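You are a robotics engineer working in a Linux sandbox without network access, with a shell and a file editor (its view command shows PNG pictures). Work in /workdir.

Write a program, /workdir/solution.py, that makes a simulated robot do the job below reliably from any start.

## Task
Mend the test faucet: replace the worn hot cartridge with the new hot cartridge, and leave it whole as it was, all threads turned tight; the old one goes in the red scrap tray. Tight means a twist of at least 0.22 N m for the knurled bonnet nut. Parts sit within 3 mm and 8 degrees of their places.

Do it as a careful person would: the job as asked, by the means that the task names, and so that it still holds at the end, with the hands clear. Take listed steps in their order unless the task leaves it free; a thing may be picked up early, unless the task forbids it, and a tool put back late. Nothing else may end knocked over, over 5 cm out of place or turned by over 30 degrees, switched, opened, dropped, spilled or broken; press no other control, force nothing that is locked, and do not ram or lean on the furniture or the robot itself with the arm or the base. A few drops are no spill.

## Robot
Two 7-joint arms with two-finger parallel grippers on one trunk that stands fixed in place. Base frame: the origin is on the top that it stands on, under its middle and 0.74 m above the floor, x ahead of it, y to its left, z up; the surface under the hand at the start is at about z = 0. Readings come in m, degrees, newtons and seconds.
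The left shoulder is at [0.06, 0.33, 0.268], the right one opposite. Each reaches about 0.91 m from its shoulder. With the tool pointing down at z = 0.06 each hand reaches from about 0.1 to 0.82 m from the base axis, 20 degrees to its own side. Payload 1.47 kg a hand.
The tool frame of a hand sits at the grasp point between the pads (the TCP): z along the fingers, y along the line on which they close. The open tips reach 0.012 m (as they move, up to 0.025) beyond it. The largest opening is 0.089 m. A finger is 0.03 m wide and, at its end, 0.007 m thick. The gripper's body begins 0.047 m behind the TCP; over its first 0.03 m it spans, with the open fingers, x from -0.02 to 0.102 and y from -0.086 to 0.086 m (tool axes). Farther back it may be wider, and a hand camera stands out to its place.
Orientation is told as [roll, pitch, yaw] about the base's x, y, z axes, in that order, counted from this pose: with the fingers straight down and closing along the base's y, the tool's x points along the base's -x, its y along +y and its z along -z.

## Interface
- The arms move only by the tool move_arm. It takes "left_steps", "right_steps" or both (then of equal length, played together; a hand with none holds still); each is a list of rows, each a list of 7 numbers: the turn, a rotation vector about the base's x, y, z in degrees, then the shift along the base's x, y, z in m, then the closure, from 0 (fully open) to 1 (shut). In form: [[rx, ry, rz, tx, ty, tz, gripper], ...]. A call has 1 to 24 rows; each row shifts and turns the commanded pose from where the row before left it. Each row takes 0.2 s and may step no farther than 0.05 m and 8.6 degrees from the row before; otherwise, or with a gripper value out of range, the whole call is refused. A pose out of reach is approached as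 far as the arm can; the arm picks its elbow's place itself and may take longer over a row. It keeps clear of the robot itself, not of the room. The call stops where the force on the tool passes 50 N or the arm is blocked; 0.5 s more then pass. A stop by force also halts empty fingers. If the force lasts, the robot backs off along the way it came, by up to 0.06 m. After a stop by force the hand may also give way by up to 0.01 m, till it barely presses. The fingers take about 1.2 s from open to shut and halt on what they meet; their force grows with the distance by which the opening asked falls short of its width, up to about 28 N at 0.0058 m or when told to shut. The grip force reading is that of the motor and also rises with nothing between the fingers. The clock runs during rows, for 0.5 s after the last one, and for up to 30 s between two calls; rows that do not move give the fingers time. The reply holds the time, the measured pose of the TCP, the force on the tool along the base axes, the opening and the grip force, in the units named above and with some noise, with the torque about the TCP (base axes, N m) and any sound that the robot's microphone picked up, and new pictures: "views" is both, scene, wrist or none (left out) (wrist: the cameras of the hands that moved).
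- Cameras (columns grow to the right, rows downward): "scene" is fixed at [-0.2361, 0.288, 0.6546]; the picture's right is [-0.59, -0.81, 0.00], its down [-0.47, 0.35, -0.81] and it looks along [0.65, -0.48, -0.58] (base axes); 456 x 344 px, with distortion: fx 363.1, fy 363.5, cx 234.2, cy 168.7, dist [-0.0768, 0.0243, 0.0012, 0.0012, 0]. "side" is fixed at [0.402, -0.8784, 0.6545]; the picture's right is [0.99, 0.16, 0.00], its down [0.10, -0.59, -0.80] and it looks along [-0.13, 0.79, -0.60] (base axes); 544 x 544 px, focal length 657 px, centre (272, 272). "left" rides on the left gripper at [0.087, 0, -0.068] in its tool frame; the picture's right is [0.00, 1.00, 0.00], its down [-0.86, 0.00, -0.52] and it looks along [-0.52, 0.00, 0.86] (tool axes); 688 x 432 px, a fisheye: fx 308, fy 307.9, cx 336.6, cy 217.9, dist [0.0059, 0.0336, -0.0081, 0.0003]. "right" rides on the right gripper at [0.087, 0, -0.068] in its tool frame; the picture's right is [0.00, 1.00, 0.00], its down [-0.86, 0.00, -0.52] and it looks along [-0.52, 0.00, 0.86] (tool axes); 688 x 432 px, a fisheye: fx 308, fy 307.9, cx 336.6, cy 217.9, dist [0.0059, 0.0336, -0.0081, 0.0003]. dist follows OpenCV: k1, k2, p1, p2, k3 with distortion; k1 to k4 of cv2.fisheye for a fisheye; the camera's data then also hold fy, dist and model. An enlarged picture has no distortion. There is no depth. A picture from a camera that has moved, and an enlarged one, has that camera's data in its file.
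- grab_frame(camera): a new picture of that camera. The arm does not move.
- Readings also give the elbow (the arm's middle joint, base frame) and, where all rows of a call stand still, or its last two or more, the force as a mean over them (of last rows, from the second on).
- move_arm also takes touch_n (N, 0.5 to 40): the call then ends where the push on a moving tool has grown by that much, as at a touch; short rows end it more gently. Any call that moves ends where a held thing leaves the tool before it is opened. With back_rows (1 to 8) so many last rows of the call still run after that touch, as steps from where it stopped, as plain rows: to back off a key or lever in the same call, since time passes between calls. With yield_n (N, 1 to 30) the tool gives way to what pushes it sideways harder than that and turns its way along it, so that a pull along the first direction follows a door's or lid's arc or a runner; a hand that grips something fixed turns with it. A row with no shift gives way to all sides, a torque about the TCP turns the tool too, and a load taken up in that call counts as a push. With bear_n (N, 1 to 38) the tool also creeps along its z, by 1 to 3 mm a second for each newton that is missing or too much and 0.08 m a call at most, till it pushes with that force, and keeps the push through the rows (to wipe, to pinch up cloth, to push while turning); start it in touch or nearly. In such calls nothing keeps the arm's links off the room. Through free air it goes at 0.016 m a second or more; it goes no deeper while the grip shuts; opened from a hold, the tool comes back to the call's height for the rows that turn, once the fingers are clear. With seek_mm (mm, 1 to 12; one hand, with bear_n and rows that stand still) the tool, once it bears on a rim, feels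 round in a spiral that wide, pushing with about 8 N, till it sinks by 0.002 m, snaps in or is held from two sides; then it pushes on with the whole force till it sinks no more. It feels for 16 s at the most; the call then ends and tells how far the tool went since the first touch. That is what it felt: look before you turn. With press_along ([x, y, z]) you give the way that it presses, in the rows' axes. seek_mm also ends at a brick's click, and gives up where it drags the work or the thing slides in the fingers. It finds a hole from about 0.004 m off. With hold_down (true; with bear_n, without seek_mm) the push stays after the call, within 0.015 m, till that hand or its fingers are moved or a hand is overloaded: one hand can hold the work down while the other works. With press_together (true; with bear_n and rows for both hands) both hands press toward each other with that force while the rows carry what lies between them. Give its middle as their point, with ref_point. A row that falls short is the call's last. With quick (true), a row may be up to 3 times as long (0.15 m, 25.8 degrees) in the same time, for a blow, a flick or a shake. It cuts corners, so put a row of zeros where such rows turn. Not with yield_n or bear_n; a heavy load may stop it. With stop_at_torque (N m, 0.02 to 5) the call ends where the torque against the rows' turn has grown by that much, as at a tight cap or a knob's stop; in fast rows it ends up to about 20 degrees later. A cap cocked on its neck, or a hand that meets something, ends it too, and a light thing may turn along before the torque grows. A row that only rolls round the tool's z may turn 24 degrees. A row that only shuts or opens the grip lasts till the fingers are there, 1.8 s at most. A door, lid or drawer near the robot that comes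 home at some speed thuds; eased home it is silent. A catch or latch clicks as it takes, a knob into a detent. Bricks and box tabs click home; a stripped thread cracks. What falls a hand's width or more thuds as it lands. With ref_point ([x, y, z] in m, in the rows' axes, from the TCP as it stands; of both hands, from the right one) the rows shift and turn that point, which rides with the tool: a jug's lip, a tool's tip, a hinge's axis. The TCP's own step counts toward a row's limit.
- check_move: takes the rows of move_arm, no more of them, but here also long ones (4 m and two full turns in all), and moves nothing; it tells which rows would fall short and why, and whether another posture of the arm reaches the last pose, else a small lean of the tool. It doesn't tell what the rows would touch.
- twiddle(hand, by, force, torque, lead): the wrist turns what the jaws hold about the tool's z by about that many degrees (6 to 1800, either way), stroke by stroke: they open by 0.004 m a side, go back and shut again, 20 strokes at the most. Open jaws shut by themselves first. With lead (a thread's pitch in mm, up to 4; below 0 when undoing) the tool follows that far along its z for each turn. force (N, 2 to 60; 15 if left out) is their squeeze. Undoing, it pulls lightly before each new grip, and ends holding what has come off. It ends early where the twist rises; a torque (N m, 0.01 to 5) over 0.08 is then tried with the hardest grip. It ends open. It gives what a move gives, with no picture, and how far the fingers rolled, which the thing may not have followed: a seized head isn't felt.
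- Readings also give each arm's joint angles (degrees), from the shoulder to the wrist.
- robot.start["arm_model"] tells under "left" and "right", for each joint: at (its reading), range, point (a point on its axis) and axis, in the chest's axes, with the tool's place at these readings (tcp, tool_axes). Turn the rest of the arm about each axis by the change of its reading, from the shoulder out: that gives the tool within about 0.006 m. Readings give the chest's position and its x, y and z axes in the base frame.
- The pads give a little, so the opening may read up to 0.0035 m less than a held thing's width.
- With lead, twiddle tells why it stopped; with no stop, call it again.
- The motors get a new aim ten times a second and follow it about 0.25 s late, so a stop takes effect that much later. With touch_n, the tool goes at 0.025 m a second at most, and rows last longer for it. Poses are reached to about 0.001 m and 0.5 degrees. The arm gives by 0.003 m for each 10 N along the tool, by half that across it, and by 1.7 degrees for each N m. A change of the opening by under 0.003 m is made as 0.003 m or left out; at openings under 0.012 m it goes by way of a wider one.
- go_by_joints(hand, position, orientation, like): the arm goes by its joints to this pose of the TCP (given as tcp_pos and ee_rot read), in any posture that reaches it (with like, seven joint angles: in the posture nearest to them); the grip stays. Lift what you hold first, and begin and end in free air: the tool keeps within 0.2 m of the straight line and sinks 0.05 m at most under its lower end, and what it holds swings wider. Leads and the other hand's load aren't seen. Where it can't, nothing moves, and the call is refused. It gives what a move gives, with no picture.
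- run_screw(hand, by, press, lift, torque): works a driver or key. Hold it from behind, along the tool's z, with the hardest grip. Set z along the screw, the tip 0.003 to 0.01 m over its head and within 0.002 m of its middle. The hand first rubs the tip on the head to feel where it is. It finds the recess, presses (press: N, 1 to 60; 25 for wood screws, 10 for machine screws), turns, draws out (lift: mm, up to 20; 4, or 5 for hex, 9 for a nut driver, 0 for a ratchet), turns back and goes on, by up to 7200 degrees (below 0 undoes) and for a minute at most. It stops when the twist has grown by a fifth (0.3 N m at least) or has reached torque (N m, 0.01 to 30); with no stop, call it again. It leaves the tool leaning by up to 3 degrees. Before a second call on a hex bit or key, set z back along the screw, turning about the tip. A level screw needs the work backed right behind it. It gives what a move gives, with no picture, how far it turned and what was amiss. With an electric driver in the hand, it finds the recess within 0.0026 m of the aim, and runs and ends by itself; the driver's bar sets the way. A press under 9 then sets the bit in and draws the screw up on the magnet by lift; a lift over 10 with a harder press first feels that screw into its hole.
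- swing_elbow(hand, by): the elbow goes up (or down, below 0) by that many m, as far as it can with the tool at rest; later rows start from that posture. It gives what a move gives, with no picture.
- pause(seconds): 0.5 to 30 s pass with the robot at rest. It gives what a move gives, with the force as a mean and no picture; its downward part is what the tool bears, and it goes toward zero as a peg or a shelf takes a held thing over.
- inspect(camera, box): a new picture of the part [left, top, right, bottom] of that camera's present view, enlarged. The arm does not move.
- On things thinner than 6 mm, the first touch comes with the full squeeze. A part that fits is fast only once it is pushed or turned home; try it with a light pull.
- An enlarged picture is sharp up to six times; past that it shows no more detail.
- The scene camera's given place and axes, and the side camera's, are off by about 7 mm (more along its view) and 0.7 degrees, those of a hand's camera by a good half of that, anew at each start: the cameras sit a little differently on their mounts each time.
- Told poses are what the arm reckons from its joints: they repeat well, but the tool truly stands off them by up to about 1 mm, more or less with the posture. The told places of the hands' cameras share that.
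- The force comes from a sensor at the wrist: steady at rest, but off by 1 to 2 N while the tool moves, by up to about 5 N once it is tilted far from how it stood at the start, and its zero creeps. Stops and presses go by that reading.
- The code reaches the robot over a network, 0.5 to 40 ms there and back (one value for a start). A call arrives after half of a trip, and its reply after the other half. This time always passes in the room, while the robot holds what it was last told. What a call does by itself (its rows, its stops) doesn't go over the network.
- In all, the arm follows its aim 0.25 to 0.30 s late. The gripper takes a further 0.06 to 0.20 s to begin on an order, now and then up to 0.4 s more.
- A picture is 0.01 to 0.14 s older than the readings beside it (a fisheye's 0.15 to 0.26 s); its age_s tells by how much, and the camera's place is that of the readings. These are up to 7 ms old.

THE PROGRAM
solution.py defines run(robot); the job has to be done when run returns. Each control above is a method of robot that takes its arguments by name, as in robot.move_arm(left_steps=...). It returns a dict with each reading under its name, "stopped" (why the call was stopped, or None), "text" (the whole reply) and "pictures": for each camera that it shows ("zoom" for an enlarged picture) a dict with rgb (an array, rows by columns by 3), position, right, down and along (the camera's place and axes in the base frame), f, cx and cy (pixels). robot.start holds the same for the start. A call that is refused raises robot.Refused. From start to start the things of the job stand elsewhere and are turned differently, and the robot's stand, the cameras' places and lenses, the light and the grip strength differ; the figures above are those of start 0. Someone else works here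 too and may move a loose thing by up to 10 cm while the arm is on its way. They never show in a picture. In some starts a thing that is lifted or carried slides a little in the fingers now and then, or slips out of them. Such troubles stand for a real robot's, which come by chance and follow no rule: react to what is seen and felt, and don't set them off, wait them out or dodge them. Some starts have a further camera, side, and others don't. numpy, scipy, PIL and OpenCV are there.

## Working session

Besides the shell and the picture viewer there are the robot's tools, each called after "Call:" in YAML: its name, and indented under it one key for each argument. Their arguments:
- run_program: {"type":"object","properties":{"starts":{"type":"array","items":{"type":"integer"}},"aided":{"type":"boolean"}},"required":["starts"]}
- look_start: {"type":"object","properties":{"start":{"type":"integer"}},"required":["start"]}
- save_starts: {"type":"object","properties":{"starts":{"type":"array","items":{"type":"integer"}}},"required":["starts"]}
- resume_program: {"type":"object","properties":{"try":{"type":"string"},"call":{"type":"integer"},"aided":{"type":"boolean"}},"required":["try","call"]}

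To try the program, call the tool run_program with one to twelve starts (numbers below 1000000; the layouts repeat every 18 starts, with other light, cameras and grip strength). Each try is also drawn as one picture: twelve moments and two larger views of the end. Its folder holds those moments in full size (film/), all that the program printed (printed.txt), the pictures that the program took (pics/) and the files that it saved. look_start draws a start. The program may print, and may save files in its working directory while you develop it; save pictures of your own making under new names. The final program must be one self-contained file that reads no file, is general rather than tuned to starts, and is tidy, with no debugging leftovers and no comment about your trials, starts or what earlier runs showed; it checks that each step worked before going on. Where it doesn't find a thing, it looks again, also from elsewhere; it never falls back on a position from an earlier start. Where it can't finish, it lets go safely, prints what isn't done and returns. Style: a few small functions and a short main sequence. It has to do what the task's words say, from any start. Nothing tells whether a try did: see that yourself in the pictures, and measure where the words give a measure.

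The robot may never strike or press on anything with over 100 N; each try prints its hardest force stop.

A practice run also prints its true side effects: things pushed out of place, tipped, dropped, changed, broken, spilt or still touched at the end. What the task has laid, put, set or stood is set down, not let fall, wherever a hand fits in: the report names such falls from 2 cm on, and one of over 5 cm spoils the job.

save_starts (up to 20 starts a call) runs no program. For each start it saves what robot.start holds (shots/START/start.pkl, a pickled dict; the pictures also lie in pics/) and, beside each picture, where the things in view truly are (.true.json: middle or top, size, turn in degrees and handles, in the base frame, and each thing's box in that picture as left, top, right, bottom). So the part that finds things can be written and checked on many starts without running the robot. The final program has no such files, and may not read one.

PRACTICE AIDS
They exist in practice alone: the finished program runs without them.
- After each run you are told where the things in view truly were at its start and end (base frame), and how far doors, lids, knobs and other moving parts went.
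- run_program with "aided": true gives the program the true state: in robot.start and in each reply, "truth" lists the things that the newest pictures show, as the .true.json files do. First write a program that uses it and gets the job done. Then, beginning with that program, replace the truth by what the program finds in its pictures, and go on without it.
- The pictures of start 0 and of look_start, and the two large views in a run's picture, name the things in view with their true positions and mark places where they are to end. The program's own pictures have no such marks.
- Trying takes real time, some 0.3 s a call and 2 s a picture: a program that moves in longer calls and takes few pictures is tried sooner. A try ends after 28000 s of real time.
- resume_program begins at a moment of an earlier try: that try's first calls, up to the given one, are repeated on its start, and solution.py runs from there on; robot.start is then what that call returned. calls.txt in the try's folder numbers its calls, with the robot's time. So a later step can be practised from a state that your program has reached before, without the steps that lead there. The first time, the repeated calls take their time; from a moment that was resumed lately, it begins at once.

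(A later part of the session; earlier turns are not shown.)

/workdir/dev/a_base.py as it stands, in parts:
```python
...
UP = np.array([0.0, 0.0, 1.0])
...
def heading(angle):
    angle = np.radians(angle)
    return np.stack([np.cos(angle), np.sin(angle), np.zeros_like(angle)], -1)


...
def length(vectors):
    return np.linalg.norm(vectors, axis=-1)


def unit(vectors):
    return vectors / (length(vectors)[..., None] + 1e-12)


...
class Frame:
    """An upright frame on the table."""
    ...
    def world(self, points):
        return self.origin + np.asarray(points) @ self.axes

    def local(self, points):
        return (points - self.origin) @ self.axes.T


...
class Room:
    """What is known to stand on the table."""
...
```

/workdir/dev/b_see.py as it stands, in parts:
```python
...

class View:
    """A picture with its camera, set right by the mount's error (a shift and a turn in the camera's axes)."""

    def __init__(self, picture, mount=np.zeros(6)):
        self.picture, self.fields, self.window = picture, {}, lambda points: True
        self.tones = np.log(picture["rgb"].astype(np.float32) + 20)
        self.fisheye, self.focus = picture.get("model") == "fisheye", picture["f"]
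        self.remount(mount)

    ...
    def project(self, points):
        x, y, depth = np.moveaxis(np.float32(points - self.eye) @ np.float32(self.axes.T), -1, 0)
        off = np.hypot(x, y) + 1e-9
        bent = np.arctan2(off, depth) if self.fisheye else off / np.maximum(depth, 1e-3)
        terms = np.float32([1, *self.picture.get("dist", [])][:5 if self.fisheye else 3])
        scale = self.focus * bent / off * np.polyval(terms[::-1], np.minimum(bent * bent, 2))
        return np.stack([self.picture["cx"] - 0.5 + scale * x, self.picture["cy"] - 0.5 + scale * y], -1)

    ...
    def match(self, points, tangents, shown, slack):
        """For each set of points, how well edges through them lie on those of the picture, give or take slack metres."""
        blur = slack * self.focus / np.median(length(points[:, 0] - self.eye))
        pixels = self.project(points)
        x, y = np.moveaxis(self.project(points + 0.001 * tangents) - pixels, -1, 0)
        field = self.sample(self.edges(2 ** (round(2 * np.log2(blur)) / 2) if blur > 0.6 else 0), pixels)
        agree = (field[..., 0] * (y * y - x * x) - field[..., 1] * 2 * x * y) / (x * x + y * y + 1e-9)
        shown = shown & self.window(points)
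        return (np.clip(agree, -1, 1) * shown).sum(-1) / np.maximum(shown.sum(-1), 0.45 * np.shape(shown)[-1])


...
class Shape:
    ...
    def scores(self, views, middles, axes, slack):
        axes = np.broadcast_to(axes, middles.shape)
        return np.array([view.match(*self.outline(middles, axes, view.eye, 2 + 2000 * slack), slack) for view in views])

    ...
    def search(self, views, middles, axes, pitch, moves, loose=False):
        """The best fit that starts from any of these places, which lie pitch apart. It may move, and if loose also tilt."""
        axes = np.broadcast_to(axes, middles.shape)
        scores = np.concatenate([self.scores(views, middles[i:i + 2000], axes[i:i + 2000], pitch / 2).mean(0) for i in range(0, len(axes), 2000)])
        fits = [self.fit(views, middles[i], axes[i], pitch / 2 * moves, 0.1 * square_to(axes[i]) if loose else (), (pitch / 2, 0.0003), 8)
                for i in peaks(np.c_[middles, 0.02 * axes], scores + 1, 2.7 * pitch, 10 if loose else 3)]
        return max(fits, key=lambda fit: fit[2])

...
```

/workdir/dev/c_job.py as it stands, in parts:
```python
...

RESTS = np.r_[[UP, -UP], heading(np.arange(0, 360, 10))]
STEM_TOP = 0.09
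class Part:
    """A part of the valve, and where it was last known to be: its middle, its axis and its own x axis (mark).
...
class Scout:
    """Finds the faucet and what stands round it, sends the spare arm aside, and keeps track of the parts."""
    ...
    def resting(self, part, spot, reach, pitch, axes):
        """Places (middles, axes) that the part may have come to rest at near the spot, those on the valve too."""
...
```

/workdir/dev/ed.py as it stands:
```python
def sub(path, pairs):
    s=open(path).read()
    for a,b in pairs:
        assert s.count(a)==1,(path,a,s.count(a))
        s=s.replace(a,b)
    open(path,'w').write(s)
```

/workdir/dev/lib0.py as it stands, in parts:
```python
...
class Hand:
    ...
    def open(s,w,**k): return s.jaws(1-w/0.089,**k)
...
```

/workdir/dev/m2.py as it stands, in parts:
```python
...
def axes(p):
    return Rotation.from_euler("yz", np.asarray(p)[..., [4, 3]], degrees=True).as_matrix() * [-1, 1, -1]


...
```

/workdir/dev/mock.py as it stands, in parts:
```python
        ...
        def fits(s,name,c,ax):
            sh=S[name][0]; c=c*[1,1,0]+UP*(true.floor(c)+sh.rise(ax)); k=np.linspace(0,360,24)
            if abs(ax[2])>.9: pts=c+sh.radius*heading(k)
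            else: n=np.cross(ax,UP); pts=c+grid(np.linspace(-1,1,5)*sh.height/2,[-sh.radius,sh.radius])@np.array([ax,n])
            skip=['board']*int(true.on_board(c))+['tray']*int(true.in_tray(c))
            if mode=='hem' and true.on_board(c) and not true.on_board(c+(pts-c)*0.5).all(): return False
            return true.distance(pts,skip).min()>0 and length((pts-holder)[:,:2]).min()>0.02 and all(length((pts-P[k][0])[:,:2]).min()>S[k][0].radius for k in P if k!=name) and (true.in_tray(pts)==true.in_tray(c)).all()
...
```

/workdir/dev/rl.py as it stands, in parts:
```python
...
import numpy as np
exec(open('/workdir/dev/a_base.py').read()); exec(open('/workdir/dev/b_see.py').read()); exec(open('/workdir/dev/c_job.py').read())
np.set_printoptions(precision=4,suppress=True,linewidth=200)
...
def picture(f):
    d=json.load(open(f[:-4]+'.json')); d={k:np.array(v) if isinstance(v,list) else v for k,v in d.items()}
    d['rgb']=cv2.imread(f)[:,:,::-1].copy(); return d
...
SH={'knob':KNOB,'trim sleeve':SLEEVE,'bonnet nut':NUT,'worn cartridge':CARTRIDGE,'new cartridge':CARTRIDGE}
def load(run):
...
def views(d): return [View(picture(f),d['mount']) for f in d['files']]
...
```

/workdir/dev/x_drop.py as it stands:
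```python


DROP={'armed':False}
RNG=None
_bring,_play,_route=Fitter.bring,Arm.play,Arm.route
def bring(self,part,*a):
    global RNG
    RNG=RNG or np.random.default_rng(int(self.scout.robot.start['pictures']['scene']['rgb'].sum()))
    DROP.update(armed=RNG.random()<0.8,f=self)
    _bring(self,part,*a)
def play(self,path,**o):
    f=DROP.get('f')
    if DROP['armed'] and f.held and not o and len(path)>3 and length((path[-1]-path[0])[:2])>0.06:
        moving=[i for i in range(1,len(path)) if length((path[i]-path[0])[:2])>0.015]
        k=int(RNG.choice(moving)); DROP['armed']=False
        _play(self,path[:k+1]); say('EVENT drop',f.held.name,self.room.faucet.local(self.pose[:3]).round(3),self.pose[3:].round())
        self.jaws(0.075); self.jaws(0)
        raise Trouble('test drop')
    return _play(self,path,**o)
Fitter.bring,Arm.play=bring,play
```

```bash
cd /workdir/dev; python - <<'E'
from ed import sub
sub('b_see.py',[('''        """For each set of points, how well edges through them lie on those of the picture, give or take slack metres."""
''','''        """For each set of points, how well edges through them lie on those of the picture, give or take slack metres.

        Matches that all run one way count for less, as any straight edge offers them.
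        """
'''),
('''        x, y = np.moveaxis(self.project(points + 0.001 * tangents) - pixels, -1, 0)
''','''        ways = (self.project(points + 0.001 * tangents) - pixels) @ np.complex64([1, 1j])
'''),
('''        agree = (field[..., 0] * (y * y - x * x) - field[..., 1] * 2 * x * y) / (x * x + y * y + 1e-9)
        shown = shown & self.window(points)
        return (np.clip(agree, -1, 1) * shown).sum(-1) / np.maximum(shown.sum(-1), 0.45 * np.shape(shown)[-1])
''','''        sizes, ways = np.abs(ways), ways / (ways.conj() + 1e-9)
        weights = sizes * (shown & self.window(points))
        agree = weights * np.clip(-field[..., 0] * ways.real - field[..., 1] * ways.imag, -1, 1)
        return (agree.sum(-1) - WARY * np.abs((agree * ways).sum(-1))) / np.maximum(weights.sum(-1), 0.45 * sizes.sum(-1))
'''),
("class View:","WARY = 0.6\n\n\nclass View:")])
sub('c_job.py',[("RESTS = np.r_[[UP, -UP], heading(np.arange(0, 360, 10))]","RESTS = np.r_[[UP, -UP], heading(np.arange(0, 360, 10)), *[unit(heading(np.arange(0, 360, 20)) + way) for way in (UP, -UP)]]")])
E
python --version
cat > t27.py <<'E'
from rl import *
import pickle,rl
rl.WARY=float(sys.argv[1]); part_k=int(sys.argv[2]); REACH=float(sys.argv[3])
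D=pickle.load(open('/tmp/fits.pkl','rb'))
SEAT={'knob':0.077,'trim sleeve':0.03,'bonnet nut':0.042,'worn cartridge':0.034,'new cartridge':0.034}
out=[];seen=collections.Counter();todo=[]
for d in D:
    key=(d['run'],d['name'],d['kind'],tuple((d['mid']*30).round())); seen[key]+=1
    if d['kind']!='examine' or seen[key]>1 or (not d['ok'] and d['score']<0.15) or (d['run'][:3]!='020' and d['axis'][2]>.99 and d['score']>0.45): continue
    todo.append(d)
for d in todo[part_k::2]:
    V=views(d); A=[np.eye(3)-np.outer(r,r) for r in[unit(v.axes.T@[(v.tones.shape[1]/2-v.picture['cx']),(v.tones.shape[0]/2-v.picture['cy']),v.focus]) for v in V]]
    spot=np.linalg.solve(sum(A),sum(a@v.eye for a,v in zip(A,V)))
    sc=Scout.__new__(Scout); sc.room=Room(); sc.room.faucet=f=Frame(*d['faucet']); sc.room.tray=Frame(f.world([.38,-.06,0]),f.yaw)
    p=Part(d['name'],SH[d['name']],SEAT[d['name']],0,0,0); t=time.time()
    m,ax,s=p.shape.search(V,*sc.resting(p,spot,REACH,0.003,RESTS),0.003,np.eye(3),loose=True)
    each=p.shape.scores(V,m[None],ax,0.0003)[:,0]
    err=length(m-d['true']) if d['true'] is not None else 9; off=length((spot-d['true'])[:2]) if d['true'] is not None else 9
    out.append(dict(d,m=m,ax=ax,s=s,each=each,err=err,off=off))
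    print(d['run'],d['name'][-9:],'off %.0f err %.1f'%(off*1000,err*1000),'old %.2f new %.2f'%(d['score'],s),each.round(2),'az %.2f'%ax[2],(f.local(m)*1000).round(),'%.1fs'%(time.time()-t),flush=True)
pickle.dump(out,open(f'/tmp/res{part_k}.pkl','wb'))
E
export OMP_NUM_THREADS=1 OPENBLAS_NUM_THREADS=1
timeout 560 python t27.py 0.6 0 0.024 > /tmp/r0.txt & timeout 560 python t27.py 0.6 1 0.024 > /tmp/r1.txt; wait; cat /tmp/r0.txt /tmp/r1.txt > /tmp/r.txt; wc -l /tmp/r.txt; echo TRUE low; awk '{for(i=1;i<NF;i++){if($i=="err")e=$(i+1); if($i=="new")s=$(i+1); if($i=="off")o=$(i+1)}; if(o<35 && (s<0.3||e>3))print}' /tmp/r.txt | sort; echo FALSE high;  awk '{for(i=1;i<NF;i++){if($i=="err")e=$(i+1); if($i=="new")s=$(i+1); if($i=="off")o=$(i+1)}; if(o>=35 && s>0.16)print}' /tmp/r.txt | sort
```

```text
Python 3.13.15
231 /tmp/r.txt
TRUE low
018_start12 im sleeve off 1 err 1.4 old 0.39 new 0.26 [0.33 0.2 ] az -0.00 [-199. -260.   23.] 2.7s
018_start12 im sleeve off 2 err 1.6 old 0.42 new 0.28 [0.35 0.2 ] az -0.00 [-159. -257.   23.] 2.8s
020_start1 cartridge off 2 err 12.4 old 0.35 new 0.27 [0.35 0.19] az 0.96 [-6.  0. 73.] 1.6s
020_start1 cartridge off 22 err 0.4 old 0.30 new 0.26 [0.14 0.37] az -0.00 [156.   5.  40.] 1.8s
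020_start1 cartridge off 23 err 0.7 old 0.23 new 0.20 [-0.04  0.43] az -0.04 [151. -23.  40.] 1.7s
020_start1 cartridge off 31 err 20.6 old 0.21 new 0.19 [0.29 0.1 ] az 0.85 [154.  -8.  56.] 1.7s
020_start1 im sleeve off 15 err 0.6 old 0.37 new 0.29 [0.26 0.31] az 0.00 [355. 104.  24.] 2.6s
020_start16 knob off 33 err 5.1 old 0.21 new 0.22 [0.22 0.22] az -1.00 [  33. -198.   17.] 1.6s
020_start2 im sleeve off 24 err 0.6 old 0.41 new 0.29 [0.27 0.31] az -0.00 [-110. -182.   24.] 2.7s
020_start3 onnet nut off 16 err 1.9 old 0.31 new 0.28 [0.3  0.26] az -0.64 [ 74. -67.  21.] 1.5s
020_start7 onnet nut off 5 err 3.1 old 0.43 new 0.32 [0.33 0.32] az -0.00 [-207.   71.   19.] 1.6s
020_start9 cartridge off 2 err 1.5 old 0.26 new 0.20 [0.04 0.36] az 1.00 [141. -22.  59.] 2.0s
FALSE high
018_start10 cartridge off 314 err 316.0 old 0.29 new 0.30 [0.46 0.13] az 0.89 [-159.  -74.   26.] 1.9s
018_start10 cartridge off 316 err 317.6 old 0.16 new 0.27 [0.46 0.09] az 0.87 [-160.  -74.   26.] 1.9s
018_start10 cartridge off 318 err 312.5 old 0.31 new 0.27 [0.15 0.4 ] az 0.92 [-156.  -77.   26.] 1.9s
018_start10 cartridge off 343 err 323.9 old 0.15 new 0.37 [0.35 0.38] az 1.00 [379. -56.  32.] 1.9s
018_start11 cartridge off 81 err 72.8 old 0.15 new 0.29 [0.42 0.16] az 0.87 [-165.  -86.   28.] 2.0s
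018_start4 cartridge off 350 err 356.5 old 0.31 new 0.27 [0.1  0.43] az 0.91 [-165.  -84.   29.] 1.9s
018_start5 cartridge off 265 err 274.9 old 0.28 new 0.26 [0.11 0.41] az 0.87 [-165.  -73.   29.] 1.8s
018_start5 cartridge off 269 err 274.0 old 0.16 new 0.30 [0.16 0.44] az 0.87 [-166.  -76.   26.] 1.8s
018_start5 cartridge off 399 err 377.3 old 0.16 new 0.23 [0.14 0.32] az 0.89 [382. -54.  31.] 1.8s
018_start7 cartridge off 226 err 225.1 old 0.19 new 0.18 [0.25 0.11] az 0.90 [-70. -23.  20.] 1.8s
018_start7 cartridge off 268 err 267.3 old 0.17 new 0.25 [0.39 0.1 ] az 0.88 [-156.  -76.   23.] 1.9s
019_start4 cartridge off 40 err 32.9 old 0.20 new 0.20 [0.17 0.23] az -0.07 [65. 67. 11.] 1.6s
019_start41 cartridge off 263 err 274.3 old 0.15 new 0.27 [0.13 0.41] az 0.85 [-163.  -72.   30.] 1.8s
019_start5 cartridge off 267 err 268.0 old 0.16 new 0.32 [0.48 0.16] az 0.88 [-157.  -73.   27.] 1.8s
020_start0 knob off 239 err 242.6 old 0.52 new 0.23 [0.26 0.2 ] az 0.50 [-104.   -4.   28.] 1.6s
020_start0 knob off 273 err 278.4 old 0.42 new 0.20 [0.12 0.28] az -0.21 [-67.  26.  20.] 1.6s
020_start1 im sleeve off 39 err 16.0 old 0.20 new 0.21 [0.26 0.15] az 0.87 [-125.   23.   31.] 2.7s
020_start1 knob off 42 err 10.7 old 0.20 new 0.21 [0.31 0.12] az 0.79 [-123.  114.   24.] 1.6s
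020_start1 knob off 42 err 7.5 old 0.15 new 0.24 [0.14 0.34] az 0.86 [-119.  114.   21.] 1.6s
020_start16 cartridge off 289 err 293.4 old 0.16 new 0.31 [0.42 0.19] az 0.89 [-165.  -84.   27.] 1.9s
020_start16 im sleeve off 111 err 135.9 old 0.18 new 0.17 [0.24 0.1 ] az 0.85 [  34. -197.   22.] 2.7s
020_start16 im sleeve off 36 err 0.8 old 0.47 new 0.42 [0.44 0.4 ] az -1.00 [ -98. -168.   18.] 2.6s
020_start16 im sleeve off 39 err 2.3 old 0.17 new 0.27 [0.29 0.25] az 1.00 [ -98. -167.   17.] 2.7s
020_start16 knob off 37 err 4.9 old 0.16 new 0.18 [0.22 0.14] az 0.96 [  41. -201.   20.] 1.5s
020_start17 cartridge off 103 err 105.8 old 0.21 new 0.21 [0.23 0.2 ] az 0.98 [-68.  40.  23.] 2.0s
020_start17 im sleeve off 245 err 234.0 old 0.21 new 0.19 [0.21 0.18] az 0.81 [-12. -97.  28.] 2.6s
020_start17 im sleeve off 44 err 11.6 old 0.19 new 0.17 [0.13 0.21] az 0.88 [-168. -398.   24.] 2.7s
020_start17 knob off 594 err 965.0 old 0.43 new 0.22 [0.26 0.18] az -0.09 [-66.  25.  23.] 1.6s
020_start17 knob off 631 err 959.0 old 0.40 new 0.19 [0.12 0.26] az -0.10 [-64.  24.  15.] 1.6s
020_start17 knob off 661 err 996.7 old 0.55 new 0.27 [0.25 0.29] az 0.53 [-107.    7.   28.] 1.6s
020_start2 cartridge off 138 err 145.8 old 0.29 new 0.23 [0.29 0.17] az 0.95 [-71.  35.  19.] 1.7s
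020_start2 cartridge off 71 err 40.1 old 0.22 new 0.17 [0.24 0.11] az 0.82 [361. -36.  31.] 1.9s
020_start2 onnet nut off 204 err 207.5 old 0.37 new 0.18 [0.28 0.08] az -0.09 [-126.  130.   18.] 1.6s
020_start2 onnet nut off 246 err 217.4 old 0.63 new 0.25 [0.27 0.24] az 0.14 [-126.  140.   20.] 1.5s
020_start2 onnet nut off 38 err 57.9 old 0.45 new 0.21 [0.33 0.08] az 0.16 [-68. -23.  19.] 1.6s
020_start2 onnet nut off 85 err 106.4 old 0.45 new 0.19 [0.08 0.31] az 0.10 [-67.  28.  17.] 1.6s
020_start3 onnet nut off 106 err 100.7 old 0.33 new 0.21 [0.17 0.24] az 0.96 [ 4. -3. 47.] 1.7s
020_start3 onnet nut off 87 err 107.9 old 0.23 new 0.18 [0.15 0.21] az 0.97 [-3.  0. 49.] 1.3s
020_start4 onnet nut off 63 err 65.2 old 0.47 new 0.23 [0.22 0.25] az -0.18 [-71.  27.  18.] 1.6s
020_start5 cartridge off 265 err 273.4 old 0.15 new 0.28 [0.19 0.37] az 0.86 [-162.  -72.   27.] 1.9s
020_start5 onnet nut off 163 err 145.1 old 0.19 new 0.17 [0.16 0.17] az 0.98 [ 2. -0. 53.] 1.5s
020_start5 onnet nut off 185 err 155.0 old 0.15 new 0.21 [0.28 0.13] az 0.60 [-37. -46.  18.] 1.6s
020_start5 onnet nut off 35 err 0.7 old 0.28 new 0.63 [0.64 0.62] az 1.00 [-97.  98.   9.] 1.6s
020_start5 onnet nut off 40 err 11.4 old 0.32 new 0.21 [0.18 0.25] az -0.84 [-99.  91.  19.] 1.6s
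020_start5 onnet nut off 65 err 78.0 old 0.37 new 0.23 [0.32 0.15] az -0.03 [-67.  25.  12.] 1.5s
020_start5 onnet nut off 74 err 73.1 old 0.40 new 0.22 [0.12 0.32] az -0.09 [-70.  30.  19.] 1.6s
020_start5 onnet nut off 84 err 78.6 old 0.41 new 0.17 [0.07 0.27] az 0.10 [-67.  25.  22.] 1.7s
020_start5 onnet nut off 99 err 84.3 old 0.29 new 0.20 [0.27 0.12] az 0.02 [-45.  46.  52.] 1.5s
020_start6 knob off 117 err 147.1 old 0.32 new 0.17 [0.12 0.21] az 0.08 [ -2. -33.  48.] 1.6s
020_start6 knob off 137 err 161.8 old 0.26 new 0.17 [0.14 0.19] az -0.25 [-14.  -3.  51.] 1.7s
020_start6 knob off 161 err 164.8 old 0.52 new 0.24 [0.24 0.23] az -0.26 [-67.  31.  23.] 1.7s
020_start6 knob off 167 err 161.7 old 0.39 new 0.22 [0.33 0.11] az 0.29 [-66.  27.  21.] 1.7s
020_start7 cartridge off 101 err 143.4 old 0.28 new 0.21 [0.32 0.09] az 0.94 [ 7. -0. 71.] 2.0s
020_start7 cartridge off 40 err 40.9 old 0.27 new 0.26 [0.35 0.18] az 0.62 [-20. -90.  23.] 2.0s
020_start7 cartridge off 425 err 455.3 old 0.28 new 0.21 [0.08 0.34] az 0.94 [-1. -3. 63.] 2.0s
020_start7 cartridge off 555 err 561.1 old 0.15 new 0.28 [0.14 0.42] az 0.88 [-162.  -73.   27.] 2.0s
020_start7 cartridge off 58 err 43.9 old 0.28 new 0.25 [0.12 0.37] az 0.62 [-21. -87.  25.] 2.0s
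020_start8 knob off 39 err 8.7 old 0.18 new 0.19 [0.12 0.26] az 0.96 [-133.   -5.   24.] 1.8s
020_start9 cartridge off 115 err 144.3 old 0.30 new 0.27 [0.17 0.38] az 0.98 [-2.  2. 64.] 2.1s
020_start9 cartridge off 129 err 157.9 old 0.17 new 0.21 [0.37 0.05] az 0.90 [  20. -120.   28.] 2.0s
020_start9 cartridge off 139 err 147.0 old 0.26 new 0.20 [0.26 0.14] az 0.94 [272.  32.  23.] 2.2s
020_start9 cartridge off 168 err 171.9 old 0.17 new 0.21 [0.3  0.12] az -0.85 [   7. -120.   10.] 2.0s
020_start9 cartridge off 202 err 215.7 old 0.20 new 0.17 [0.31 0.02] az -0.98 [-73. -35.  28.] 2.0s
020_start9 cartridge off 202 err 216.8 old 0.20 new 0.17 [0.05 0.29] az -0.98 [-75. -33.  32.] 2.0s
020_start9 cartridge off 203 err 213.7 old 0.21 new 0.17 [0.23 0.12] az 0.99 [-71. -34.  28.] 2.2s
020_start9 cartridge off 208 err 223.3 old 0.23 new 0.18 [0.32 0.05] az 0.97 [-73.  38.  29.] 2.2s
020_start9 cartridge off 297 err 290.5 old 0.17 new 0.17 [0.21 0.12] az 0.67 [421. -90.  28.] 1.9s
020_start9 cartridge off 303 err 310.6 old 0.18 new 0.31 [0.22 0.4 ] az 0.86 [-165.  -72.   28.] 2.0s
020_start9 cartridge off 305 err 307.7 old 0.18 new 0.32 [0.47 0.16] az 0.89 [-162.  -73.   26.] 2.1s
020_start9 cartridge off 305 err 312.9 old 0.18 new 0.37 [0.46 0.28] az 0.90 [-165.  -80.   24.] 2.0s
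020_start9 cartridge off 305 err 313.8 old 0.28 new 0.35 [0.5 0.2] az 0.88 [-166.  -84.   28.] 2.1s
020_start9 cartridge off 306 err 304.9 old 0.40 new 0.33 [0.21 0.46] az 0.89 [-159.  -72.   27.] 2.1s
```

```bash
cd /workdir/dev; ls; wc -l a_base.py b_see.py c_job.py z_dev.py x_drop.py; cat build.sh; cat a_base.py
```

```text
a_base.py
b_see.py
b_see_v1.py
build.sh
c_job.py
cal.pkl
cam.py
data.py
e1.py
e10.py
e2.py
e3.py
e4.py
e5.py
e6.py
e7.py
e8.py
e9.py
ed.py
hem.sh
lib.py
lib0.py
m1.py
m2.py
mk.sh
mock.py
o1.txt
o2.txt
obs.pkl
old
p1.py
p2.py
rl.py
sh.sh
t1.py
t10.py
t11.py
t12.py
t13.py
t14.py
t15.py
t16.py
t17.py
t18.py
t19.py
t2.py
t20.py
t21.py
t22.py
t23.py
t24.py
t25.py
t26.py
t27.py
t3.py
t4.py
t5.py
t6.py
t7.py
t8.py
t9.py
x_drop.py
z_dev.py
  342 a_base.py
  284 b_see.py
  575 c_job.py
   21 z_dev.py
   20 x_drop.py
 1242 total
#!/bin/bash
# build.sh dev [extra] | final
cd /workdir/dev
if [ "$1" = final ]; then
  cat a_base.py b_see.py c_job.py | grep -v '#DEV' | python -c "
import sys,re
s=sys.stdin.read()
s=s.replace('keep(self.arm, self.arm.robot.grab_frame(camera=self.arm.side))','self.arm.robot.grab_frame(camera=self.arm.side)').replace('keep(arm, arm.robot.inspect(camera=arm.side, box=box))','arm.robot.inspect(camera=arm.side, box=box)')
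sys.stdout.write(s)" > ../solution.py
else
  cat a_base.py b_see.py c_job.py z_dev.py $2 > ../solution.py
fi
python -m py_compile ../solution.py && wc -l ../solution.py
"""Mends the test faucet: strips the hot valve, scraps the worn cartridge, and rebuilds the valve round the new one.

A hand pose is (x, y, z, yaw, tilt), the tilt being about the level line on which the jaws close.
The faucet's frame stands under the hot valve, with u toward the cold valve and v toward the leaflet.
"""
import contextlib
import itertools

import cv2
import numpy as np
from scipy.optimize import least_squares
from scipy.spatial import cKDTree
from scipy.spatial.transform import Rotation

UP = np.array([0.0, 0.0, 1.0])
OPEN = 0.089


class Trouble(Exception):
    """A step did not work."""


class NoWay(Trouble):
    """The arm has no clear way to where it should go."""


# ---------------------------------------------------------------- geometry

def wrap(angle, period=360.0):
    return (angle + period / 2) % period - period / 2


def heading(angle):
    angle = np.radians(angle)
    return np.stack([np.cos(angle), np.sin(angle), np.zeros_like(angle)], -1)


def bearing(vector):
    return np.degrees(np.arctan2(vector[..., 1], vector[..., 0]))


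def length(vectors):
    return np.linalg.norm(vectors, axis=-1)


def unit(vectors):
    return vectors / (length(vectors)[..., None] + 1e-12)


def grid(*ranges):
    return np.stack(np.meshgrid(*ranges, indexing="ij"), -1).reshape(-1, len(ranges))


def pose(point, yaw, tilt=0.0):
    return np.array([*point, yaw, tilt], float)


def shifted(p, shift):
    return p + np.r_[shift, 0, 0]


def tool_axes(p):
    return Rotation.from_euler("yz", np.asarray(p)[..., [4, 3]], degrees=True).as_matrix() * [-1, 1, -1]


def backed(p, distance):
    """The pose drawn back along the fingers."""
    return shifted(p, -distance * tool_axes(p)[:, 2])


def through(stops, step=0.025, turn=8.0):
    """Poses in short steps along straight lines through the stops."""
    path = [stops[0]]
    for a, b in zip(stops, stops[1:]):
        count = int(np.ceil(max(length((b - a)[:3]) / step, length((b - a)[3:]) / turn) - 1e-6))
        path += list(np.linspace(a, b, count + 1)[1:])


def rod_distance(points, a, b, radius):
    a, along = np.asarray(a), np.subtract(b, a)
    share = np.clip((points - a) @ along / (along @ along + 1e-12), 0, 1)
    return length(points - a - share[..., None] * along) - radius


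def box_distance(points, middle, half):
    beyond = np.abs(points - middle) - half
    return length(np.maximum(beyond, 0)) + np.minimum(beyond.max(-1), 0)


class Frame:
    """An upright frame on the table."""

    def __init__(self, origin, yaw):
        self.origin, self.yaw = np.array([origin[0], origin[1], 0.0]), yaw
        self.axes = np.array([heading(yaw), heading(yaw + 90), UP])

    def world(self, points):
        return self.origin + np.asarray(points) @ self.axes

    def local(self, points):
        return (points - self.origin) @ self.axes.T


# ---------------------------------------------------------------- the room and the arms

BOARD = ((0.1, 0.003, 0.0), (0.163, 0.053, 0.03))
TRAY = ((0.0, 0.0, 0.0), (0.06, 0.045, 0.022))
SPOUT = [(0.1, 0.012, 0.03), (0.1, 0.012, 0.11), (0.1, -0.005, 0.136), (0.1, -0.07, 0.149), (0.1, -0.096, 0.115)]
FAUCET_RODS = [((0.2, 0, 0), (0.2, 0, 0.095), 0.027), ((0.1, 0.012, 0), (0.1, 0.012, 0.035), 0.023),
               *[(a, b, 0.013) for a, b in zip(SPOUT, SPOUT[1:])]]
ROBOT_RODS = [((0, 0, 0), (0, 0, 0.06), 0.055), ((0.045, 0, 0.1), (-0.07, 0, 0.1), 0.035),
              ((-0.01, 0, 0.1), (-0.2, 0, 0.9), 0.03), *[((0.06, y, 0), (0.06, y, 0.3), 0.055) for y in (0.33, -0.33)]]
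WALL = 0.42


class Room:
    """What is known to stand on the table."""

    def __init__(self):
        self.faucet = self.leaflet = self.tray = None
        self.rods = {}

    def on_board(self, points):
        return box_distance(self.faucet.local(points * [1, 1, 0]), *BOARD) < 0

    def in_tray(self, points):
        return box_distance(self.tray.local(points * [1, 1, 0]), *TRAY) < 0

    def floor(self, points):
        """The height of the surface under each point."""
        return 0.03 * self.on_board(points) + 0.004 * self.in_tray(points)

    def stacked(self, point):
        """The names of the things that stand in one pile with the point."""
        return [name for name, (a, b, _) in self.rods.items() if length(((a + b) / 2 - point)[:2]) < 0.008]

    def distance(self, points, skip=()):
        """From each point to the nearest thing, the table and the things named in skip left out."""
        found = [rod_distance(points, *rod) for rod in ROBOT_RODS]
        found += [rod_distance(points, *rod) for name, rod in self.rods.items() if name not in skip]
        if self.faucet:
            local = self.faucet.local(points)
            found += [WALL - local[..., 1]] + [rod_distance(local, *rod) for rod in FAUCET_RODS]
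            found += [box_distance(local, *BOARD)] * ("board" not in skip)
        if self.leaflet:
            u, v, z = np.moveaxis(self.leaflet.local(points), -1, 0)
            found.append(np.max([np.abs(u) - 0.21, z - 0.265, 0.5 * z - 0.866 * v, v - 0.195], 0))
        if self.tray and "tray" not in skip:
            found.append(box_distance(self.tray.local(points), *TRAY))
        return np.min(found, 0)


def tip_reach(width):
    return np.interp(width, [0, 0.02, 0.043, 0.055, 0.07, OPEN], [0.0247, 0.0253, 0.024, 0.0222, 0.0189, 0.0126])


def hand_balls(width):
    """The hand and its camera as balls (x, y, z, radius) in the tool frame."""
    y, z = width / 2, tip_reach(width)
    side = [(x, y + 0.004, z - 0.005, 0.005) for x in (-0.01, 0, 0.01)]
    side += [(x, y + 0.007, z - back, 0.009) for x in (-0.007, 0.007) for back in (0.018, 0.033)]
    side += [(0, y + 0.016, z - 0.05, 0.014), (0, y + 0.03, z - 0.072, 0.014),
             (0, 0.028, -0.073, 0.027), (0, 0.015, -0.115, 0.042)]
    middle = [(0, 0, -0.073, 0.027), (0, 0, -0.165, 0.045), (0, 0, -0.22, 0.055), (0.092, 0, -0.078, 0.026),
              (0.06, 0, -0.105, 0.016), (-0.044, 0, -0.095, 0.024), (-0.044, 0, -0.12, 0.024)]
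    return np.r_[side, np.multiply(side, [1, -1, 1, 1]), middle]


def over_table(p, width):
    """How high the lowest point of the hand is at this pose."""
    balls = hand_balls(width)
    return np.min(p[2] + balls[:, :3] @ tool_axes(p)[2] - balls[:, 3])


def kept_over(p, height, width):
    """The pose, raised as far as it takes to have all of the hand over this height."""
    return shifted(p, UP * max(0, height - over_table(p, width)))


class Arm:
    """One arm: its readings, its plain moves, and its ways round the things in the room."""

    def __init__(self, robot, side, room):
        self.robot, self.side, self.room = robot, side, room
        self.model = {name: np.array(value, float) for name, value in robot.start["arm_model"][side].items()}
        self.chest = np.array(robot.start["chest position"])
        self.base = (self.chest + self.model["point"][0]) * [1, 1, 0]
        self.closure, self.load, self.heard = 0.0, np.zeros((0, 4)), []
        self.read(robot.start)
        self.aim = self.pose

    def read(self, reply):
        names = "joint angles", "width", "wrist_force", "ft_torque", "tcp_pos", "ee_rot"
        self.joints, self.width, self.force, self.torque, point, angles = (np.array(reply[f"{self.side}_{n}"]) for n in names)
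        self.axes = Rotation.from_euler("xyz", angles, degrees=True).as_matrix() * [-1, 1, -1]
        yaw = bearing(self.axes[:, 1]) - 90
        self.pose = pose(point, yaw, np.degrees(np.arctan2(-self.axes[:, 2] @ heading(yaw), -self.axes[2, 2])))
        self.text = reply["text"]
        self.heard += [line for line in self.text.split("\n") if line.startswith("heard")]
        log(self, reply)  #DEV

    def rows(self, path):
        poses = np.r_[[self.aim], path]
        axes = tool_axes(poses)
        turns = Rotation.from_matrix(axes[1:] @ axes[:-1].transpose(0, 2, 1)).as_rotvec(degrees=True)
        return {self.side + "_steps": np.c_[turns, np.diff(poses[:, :3], axis=0), np.full(len(path), self.closure)].tolist()}

    def play(self, path, **options):
        """Runs along the poses. True if a touch that the options ask for ended it; any other stop is trouble."""
        for first in range(0, len(path), 24):
            part = path[first:first + 24]
            reply = self.robot.move_arm(**self.rows(part), **options)
            self.read(reply)
            why = reply["stopped"] or ("out of reach" if "out of reach" in self.text else None)
            self.aim = self.pose if why or "bear_n" in options else part[-1]
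            if why and ("was asked" in why or "torque" in why or "seek_mm" in options) and "left the tool" not in why:
                return True
            if why:
                raise Trouble(why)
        return False

    def move(self, goal, step=0.02, turn=8.0, **options):
        goal = pose(goal[:3], self.aim[3] + wrap(goal[3] - self.aim[3]), goal[4])
        return self.play(through([self.aim, goal], step, turn)[1:], **options)

    def rise(self, height, step=0.02, **options):
        return self.move(shifted(self.aim, UP * height), step, **options)

    def stay(self, rows=2, **options):
        return self.play(np.array([self.aim] * rows), **options)

    def jaws(self, width):
        self.closure = 1 - min(width, OPEN) / OPEN
        self.stay()

    def chain(self, joints):
        """The tool's place and axes, and each joint's point and axis, at these joint angles."""
        model = self.model
        turns = Rotation.from_rotvec(model["axis"] * (joints - model["at"])[:, None], degrees=True).as_matrix()
        axes, shift, points, lines = np.eye(3), self.chest, [], []
        for point, line, turn in zip(model["point"], model["axis"], turns):
            points.append(axes @ point + shift)
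            lines.append(axes @ line)
            axes = axes @ turn
            shift = points[-1] - axes @ point
        return axes @ model["tcp"] + shift, axes @ model["tool_axes"].T, np.array(points), np.array(lines)

    def follows(self, path):
        """Whether the arm can run the path with its joints off their limits, its elbow up and its forearm clear."""
        joints, links = self.joints, []
        low, high = self.model["range"].T + [[8, 8, 95, 3, 85, 107, 12], [-8, -8, -95, -3, -85, -8, -12]]
        low, high = np.minimum(low, joints - 1), np.maximum(high, joints + 1)
        for p, wanted in zip(path, tool_axes(path)):
            for _ in range(7):
                tcp, axes, points, lines = self.chain(joints)
                miss = np.r_[p[:3] - tcp, 0.3 * Rotation.from_matrix(wanted @ axes.T).as_rotvec()]
                if length(miss) < 0.002:
                    break
                slope = np.c_[np.cross(lines, tcp - points), 0.3 * lines].T
                joints = joints + np.degrees(slope.T @ np.linalg.solve(slope @ slope.T + 1e-4 * np.eye(6), miss))
            if length(miss) >= 0.002 or (joints < low).any() or (joints > high).any():
                WHY['conv' if length(miss) >= 0.002 else 'j%s' % (np.nonzero((joints < low) | (joints > high))[0] + 1)] += 1  #DEV
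                return False
            links.append(np.linspace(points[5], points[3], 4))
        links = np.array(links)
        spare = np.minimum(self.room.distance(links) - 0.06, links[..., 2] - [0.12, 0.18, 0.24, 0.36]).min(1)
        self.ends = joints  #DEV
        WHY['forearm'] += int(spare.min() < min(0, spare[0] - 0.005))  #DEV
        return spare.min() >= min(0, spare[0] - 0.005)

    def strain(self, p):
        """How awkward a pose is for the arm: the wrist too near, too far, back by the mast or wound up."""
        wrist = backed(p, 0.27)[:3]
        reach, twist = length((wrist - self.base)[:2]), abs(wrap(p[3] - bearing(wrist - self.base) - 180))
        return 1000 * max(0, 0.28 - reach, reach - 0.62, 0.12 - wrist[0]) + max(0, twist + abs(p[4]) - 115)

    def allowed(self, path):
        """Whether the robot finds the path within reach and clear of its own body."""
        keep = np.unique(np.linspace(0, len(path) - 1, 24).round().astype(int))
        text = self.robot.check_move(**self.rows(path[keep]))["text"]
        if "short" in text: say('   check:', text[:200]); WHY['check'] += 1  #DEV
        return "short" not in text

    def clearance(self, path, skip=(), width=None):
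        """For each pose, the gap between the hand with its load and the things in the room."""
        balls = np.r_[hand_balls(width or self.width), self.load]
        points = path[:, None, :3] + balls[:, :3] @ tool_axes(path).transpose(0, 2, 1)
        return (self.room.distance(points, skip) - balls[:, 3]).min(1)

    def crossings(self, goal):
        """Clear ways to a pose, the lowest first: up, across (straight or round the arm's base) and down."""
        start, top = self.aim, max(self.aim[2], goal[2])
        turn = wrap(goal[3] - start[3])
        spokes = np.array([start[:3], goal[:3]]) - self.base
        first, last = bearing(spokes)
        bow = self.base + heading(first + wrap(last - first) / 2) * max(*length(spokes[:, :2]), 0.3)
        heights = [top] + [h for h in (0.12, 0.16, 0.2, 0.24, 0.3, 0.36) if h > top + 0.01]
        for height, spin, bowed in itertools.product(heights, (turn, turn - np.copysign(360, turn)), (0, 1)):
            a, b = pose([*start[:2], height], *start[3:]), pose([*goal[:2], height], start[3] + spin, goal[4])
            path = through([start, a, *[pose([*bow[:2], height], *(a + b)[3:] / 2)] * bowed, b, pose(goal[:3], *b[3:])])
            gaps = self.clearance(path)
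            needed = [gaps[end] - 0.002 + 0.15 * length(path[:, :3] - path[end, :3]) for end in (0, -1)]
            if (gaps >= np.minimum(0.02, np.minimum(*needed))).all() and min(over_table(p, self.width) for p in path) > 0.005:
                yield path

    def rank(self, options, skip=(), width=None):
        """Options are (cost, poses). The poses of those that keep the hand clear, the best first."""
        gaps = [self.clearance(through(stops), skip, width).min() for _, stops in options]
        ranked = [(cost + 4000 * max(0, 0.015 - gap) + max(map(self.strain, stops)) + 0.1 * abs(wrap(stops[0][3] - self.aim[3])), stops)
                  for (cost, stops), gap in zip(options, gaps) if gap > 0.001]
        return [stops for _, stops in sorted(ranked, key=lambda option: option[0])[:60]]

    def route(self, options, skip=(), width=None):
        """Goes to the first pose of the best option that can be run to its end; returns its poses, or None."""
        WHY.clear(); began = time.time()  #DEV
        if 25 < abs(self.joints[2]) < 90:
            self.read(self.robot.swing_elbow(hand=self.side, by=0.3))
        for stops in self.rank(options, skip, width):
            WHY['ranked'] += 1  #DEV
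            for path in itertools.islice(self.crossings(stops[0]), 10):
                stops = np.add(stops, [0, 0, 0, path[-1, 3] - stops[0][3], 0])
                whole = np.r_[path, through(stops)]
                if self.follows(whole) and self.allowed(whole):
                    say('   route', len(path), 'top %.2f' % path[:, 2].max(), 'plan %.1fs' % (time.time() - began), stops[-1].round(3).tolist(), 'no. %d' % WHY['ranked'], self.ends.round().tolist())  #DEV
                    self.play(path[1:])
                    return stops
        say('   no way', dict(WHY), self.aim, self.joints)  #DEV
        return None

    def travel(self, options, skip=(), width=None):
        """Takes a route; if there is none from here, works up toward the open air over the valve and tries from there."""
        hub = self.room.faucet.origin + 0.3 * UP
        for _ in range(4):
            stops = self.route(options, skip, width)
            if stops is not None:
                return stops
            places = [hub, *(self.aim[:3] + grid([-0.07, 0, 0.07], [-0.07, 0, 0.07], [0, 0.07]))]
            ways = [(3000 * length(place - hub), [pose(place, self.aim[3] + turn)]) for place in places for turn in (0, -90, 90, 180)]
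            if length(self.aim[:3] - hub) < 0.02 or not self.rank(options, skip, width) or self.route(ways) is None:
                break
        raise NoWay("the arm has no clear way there")
```

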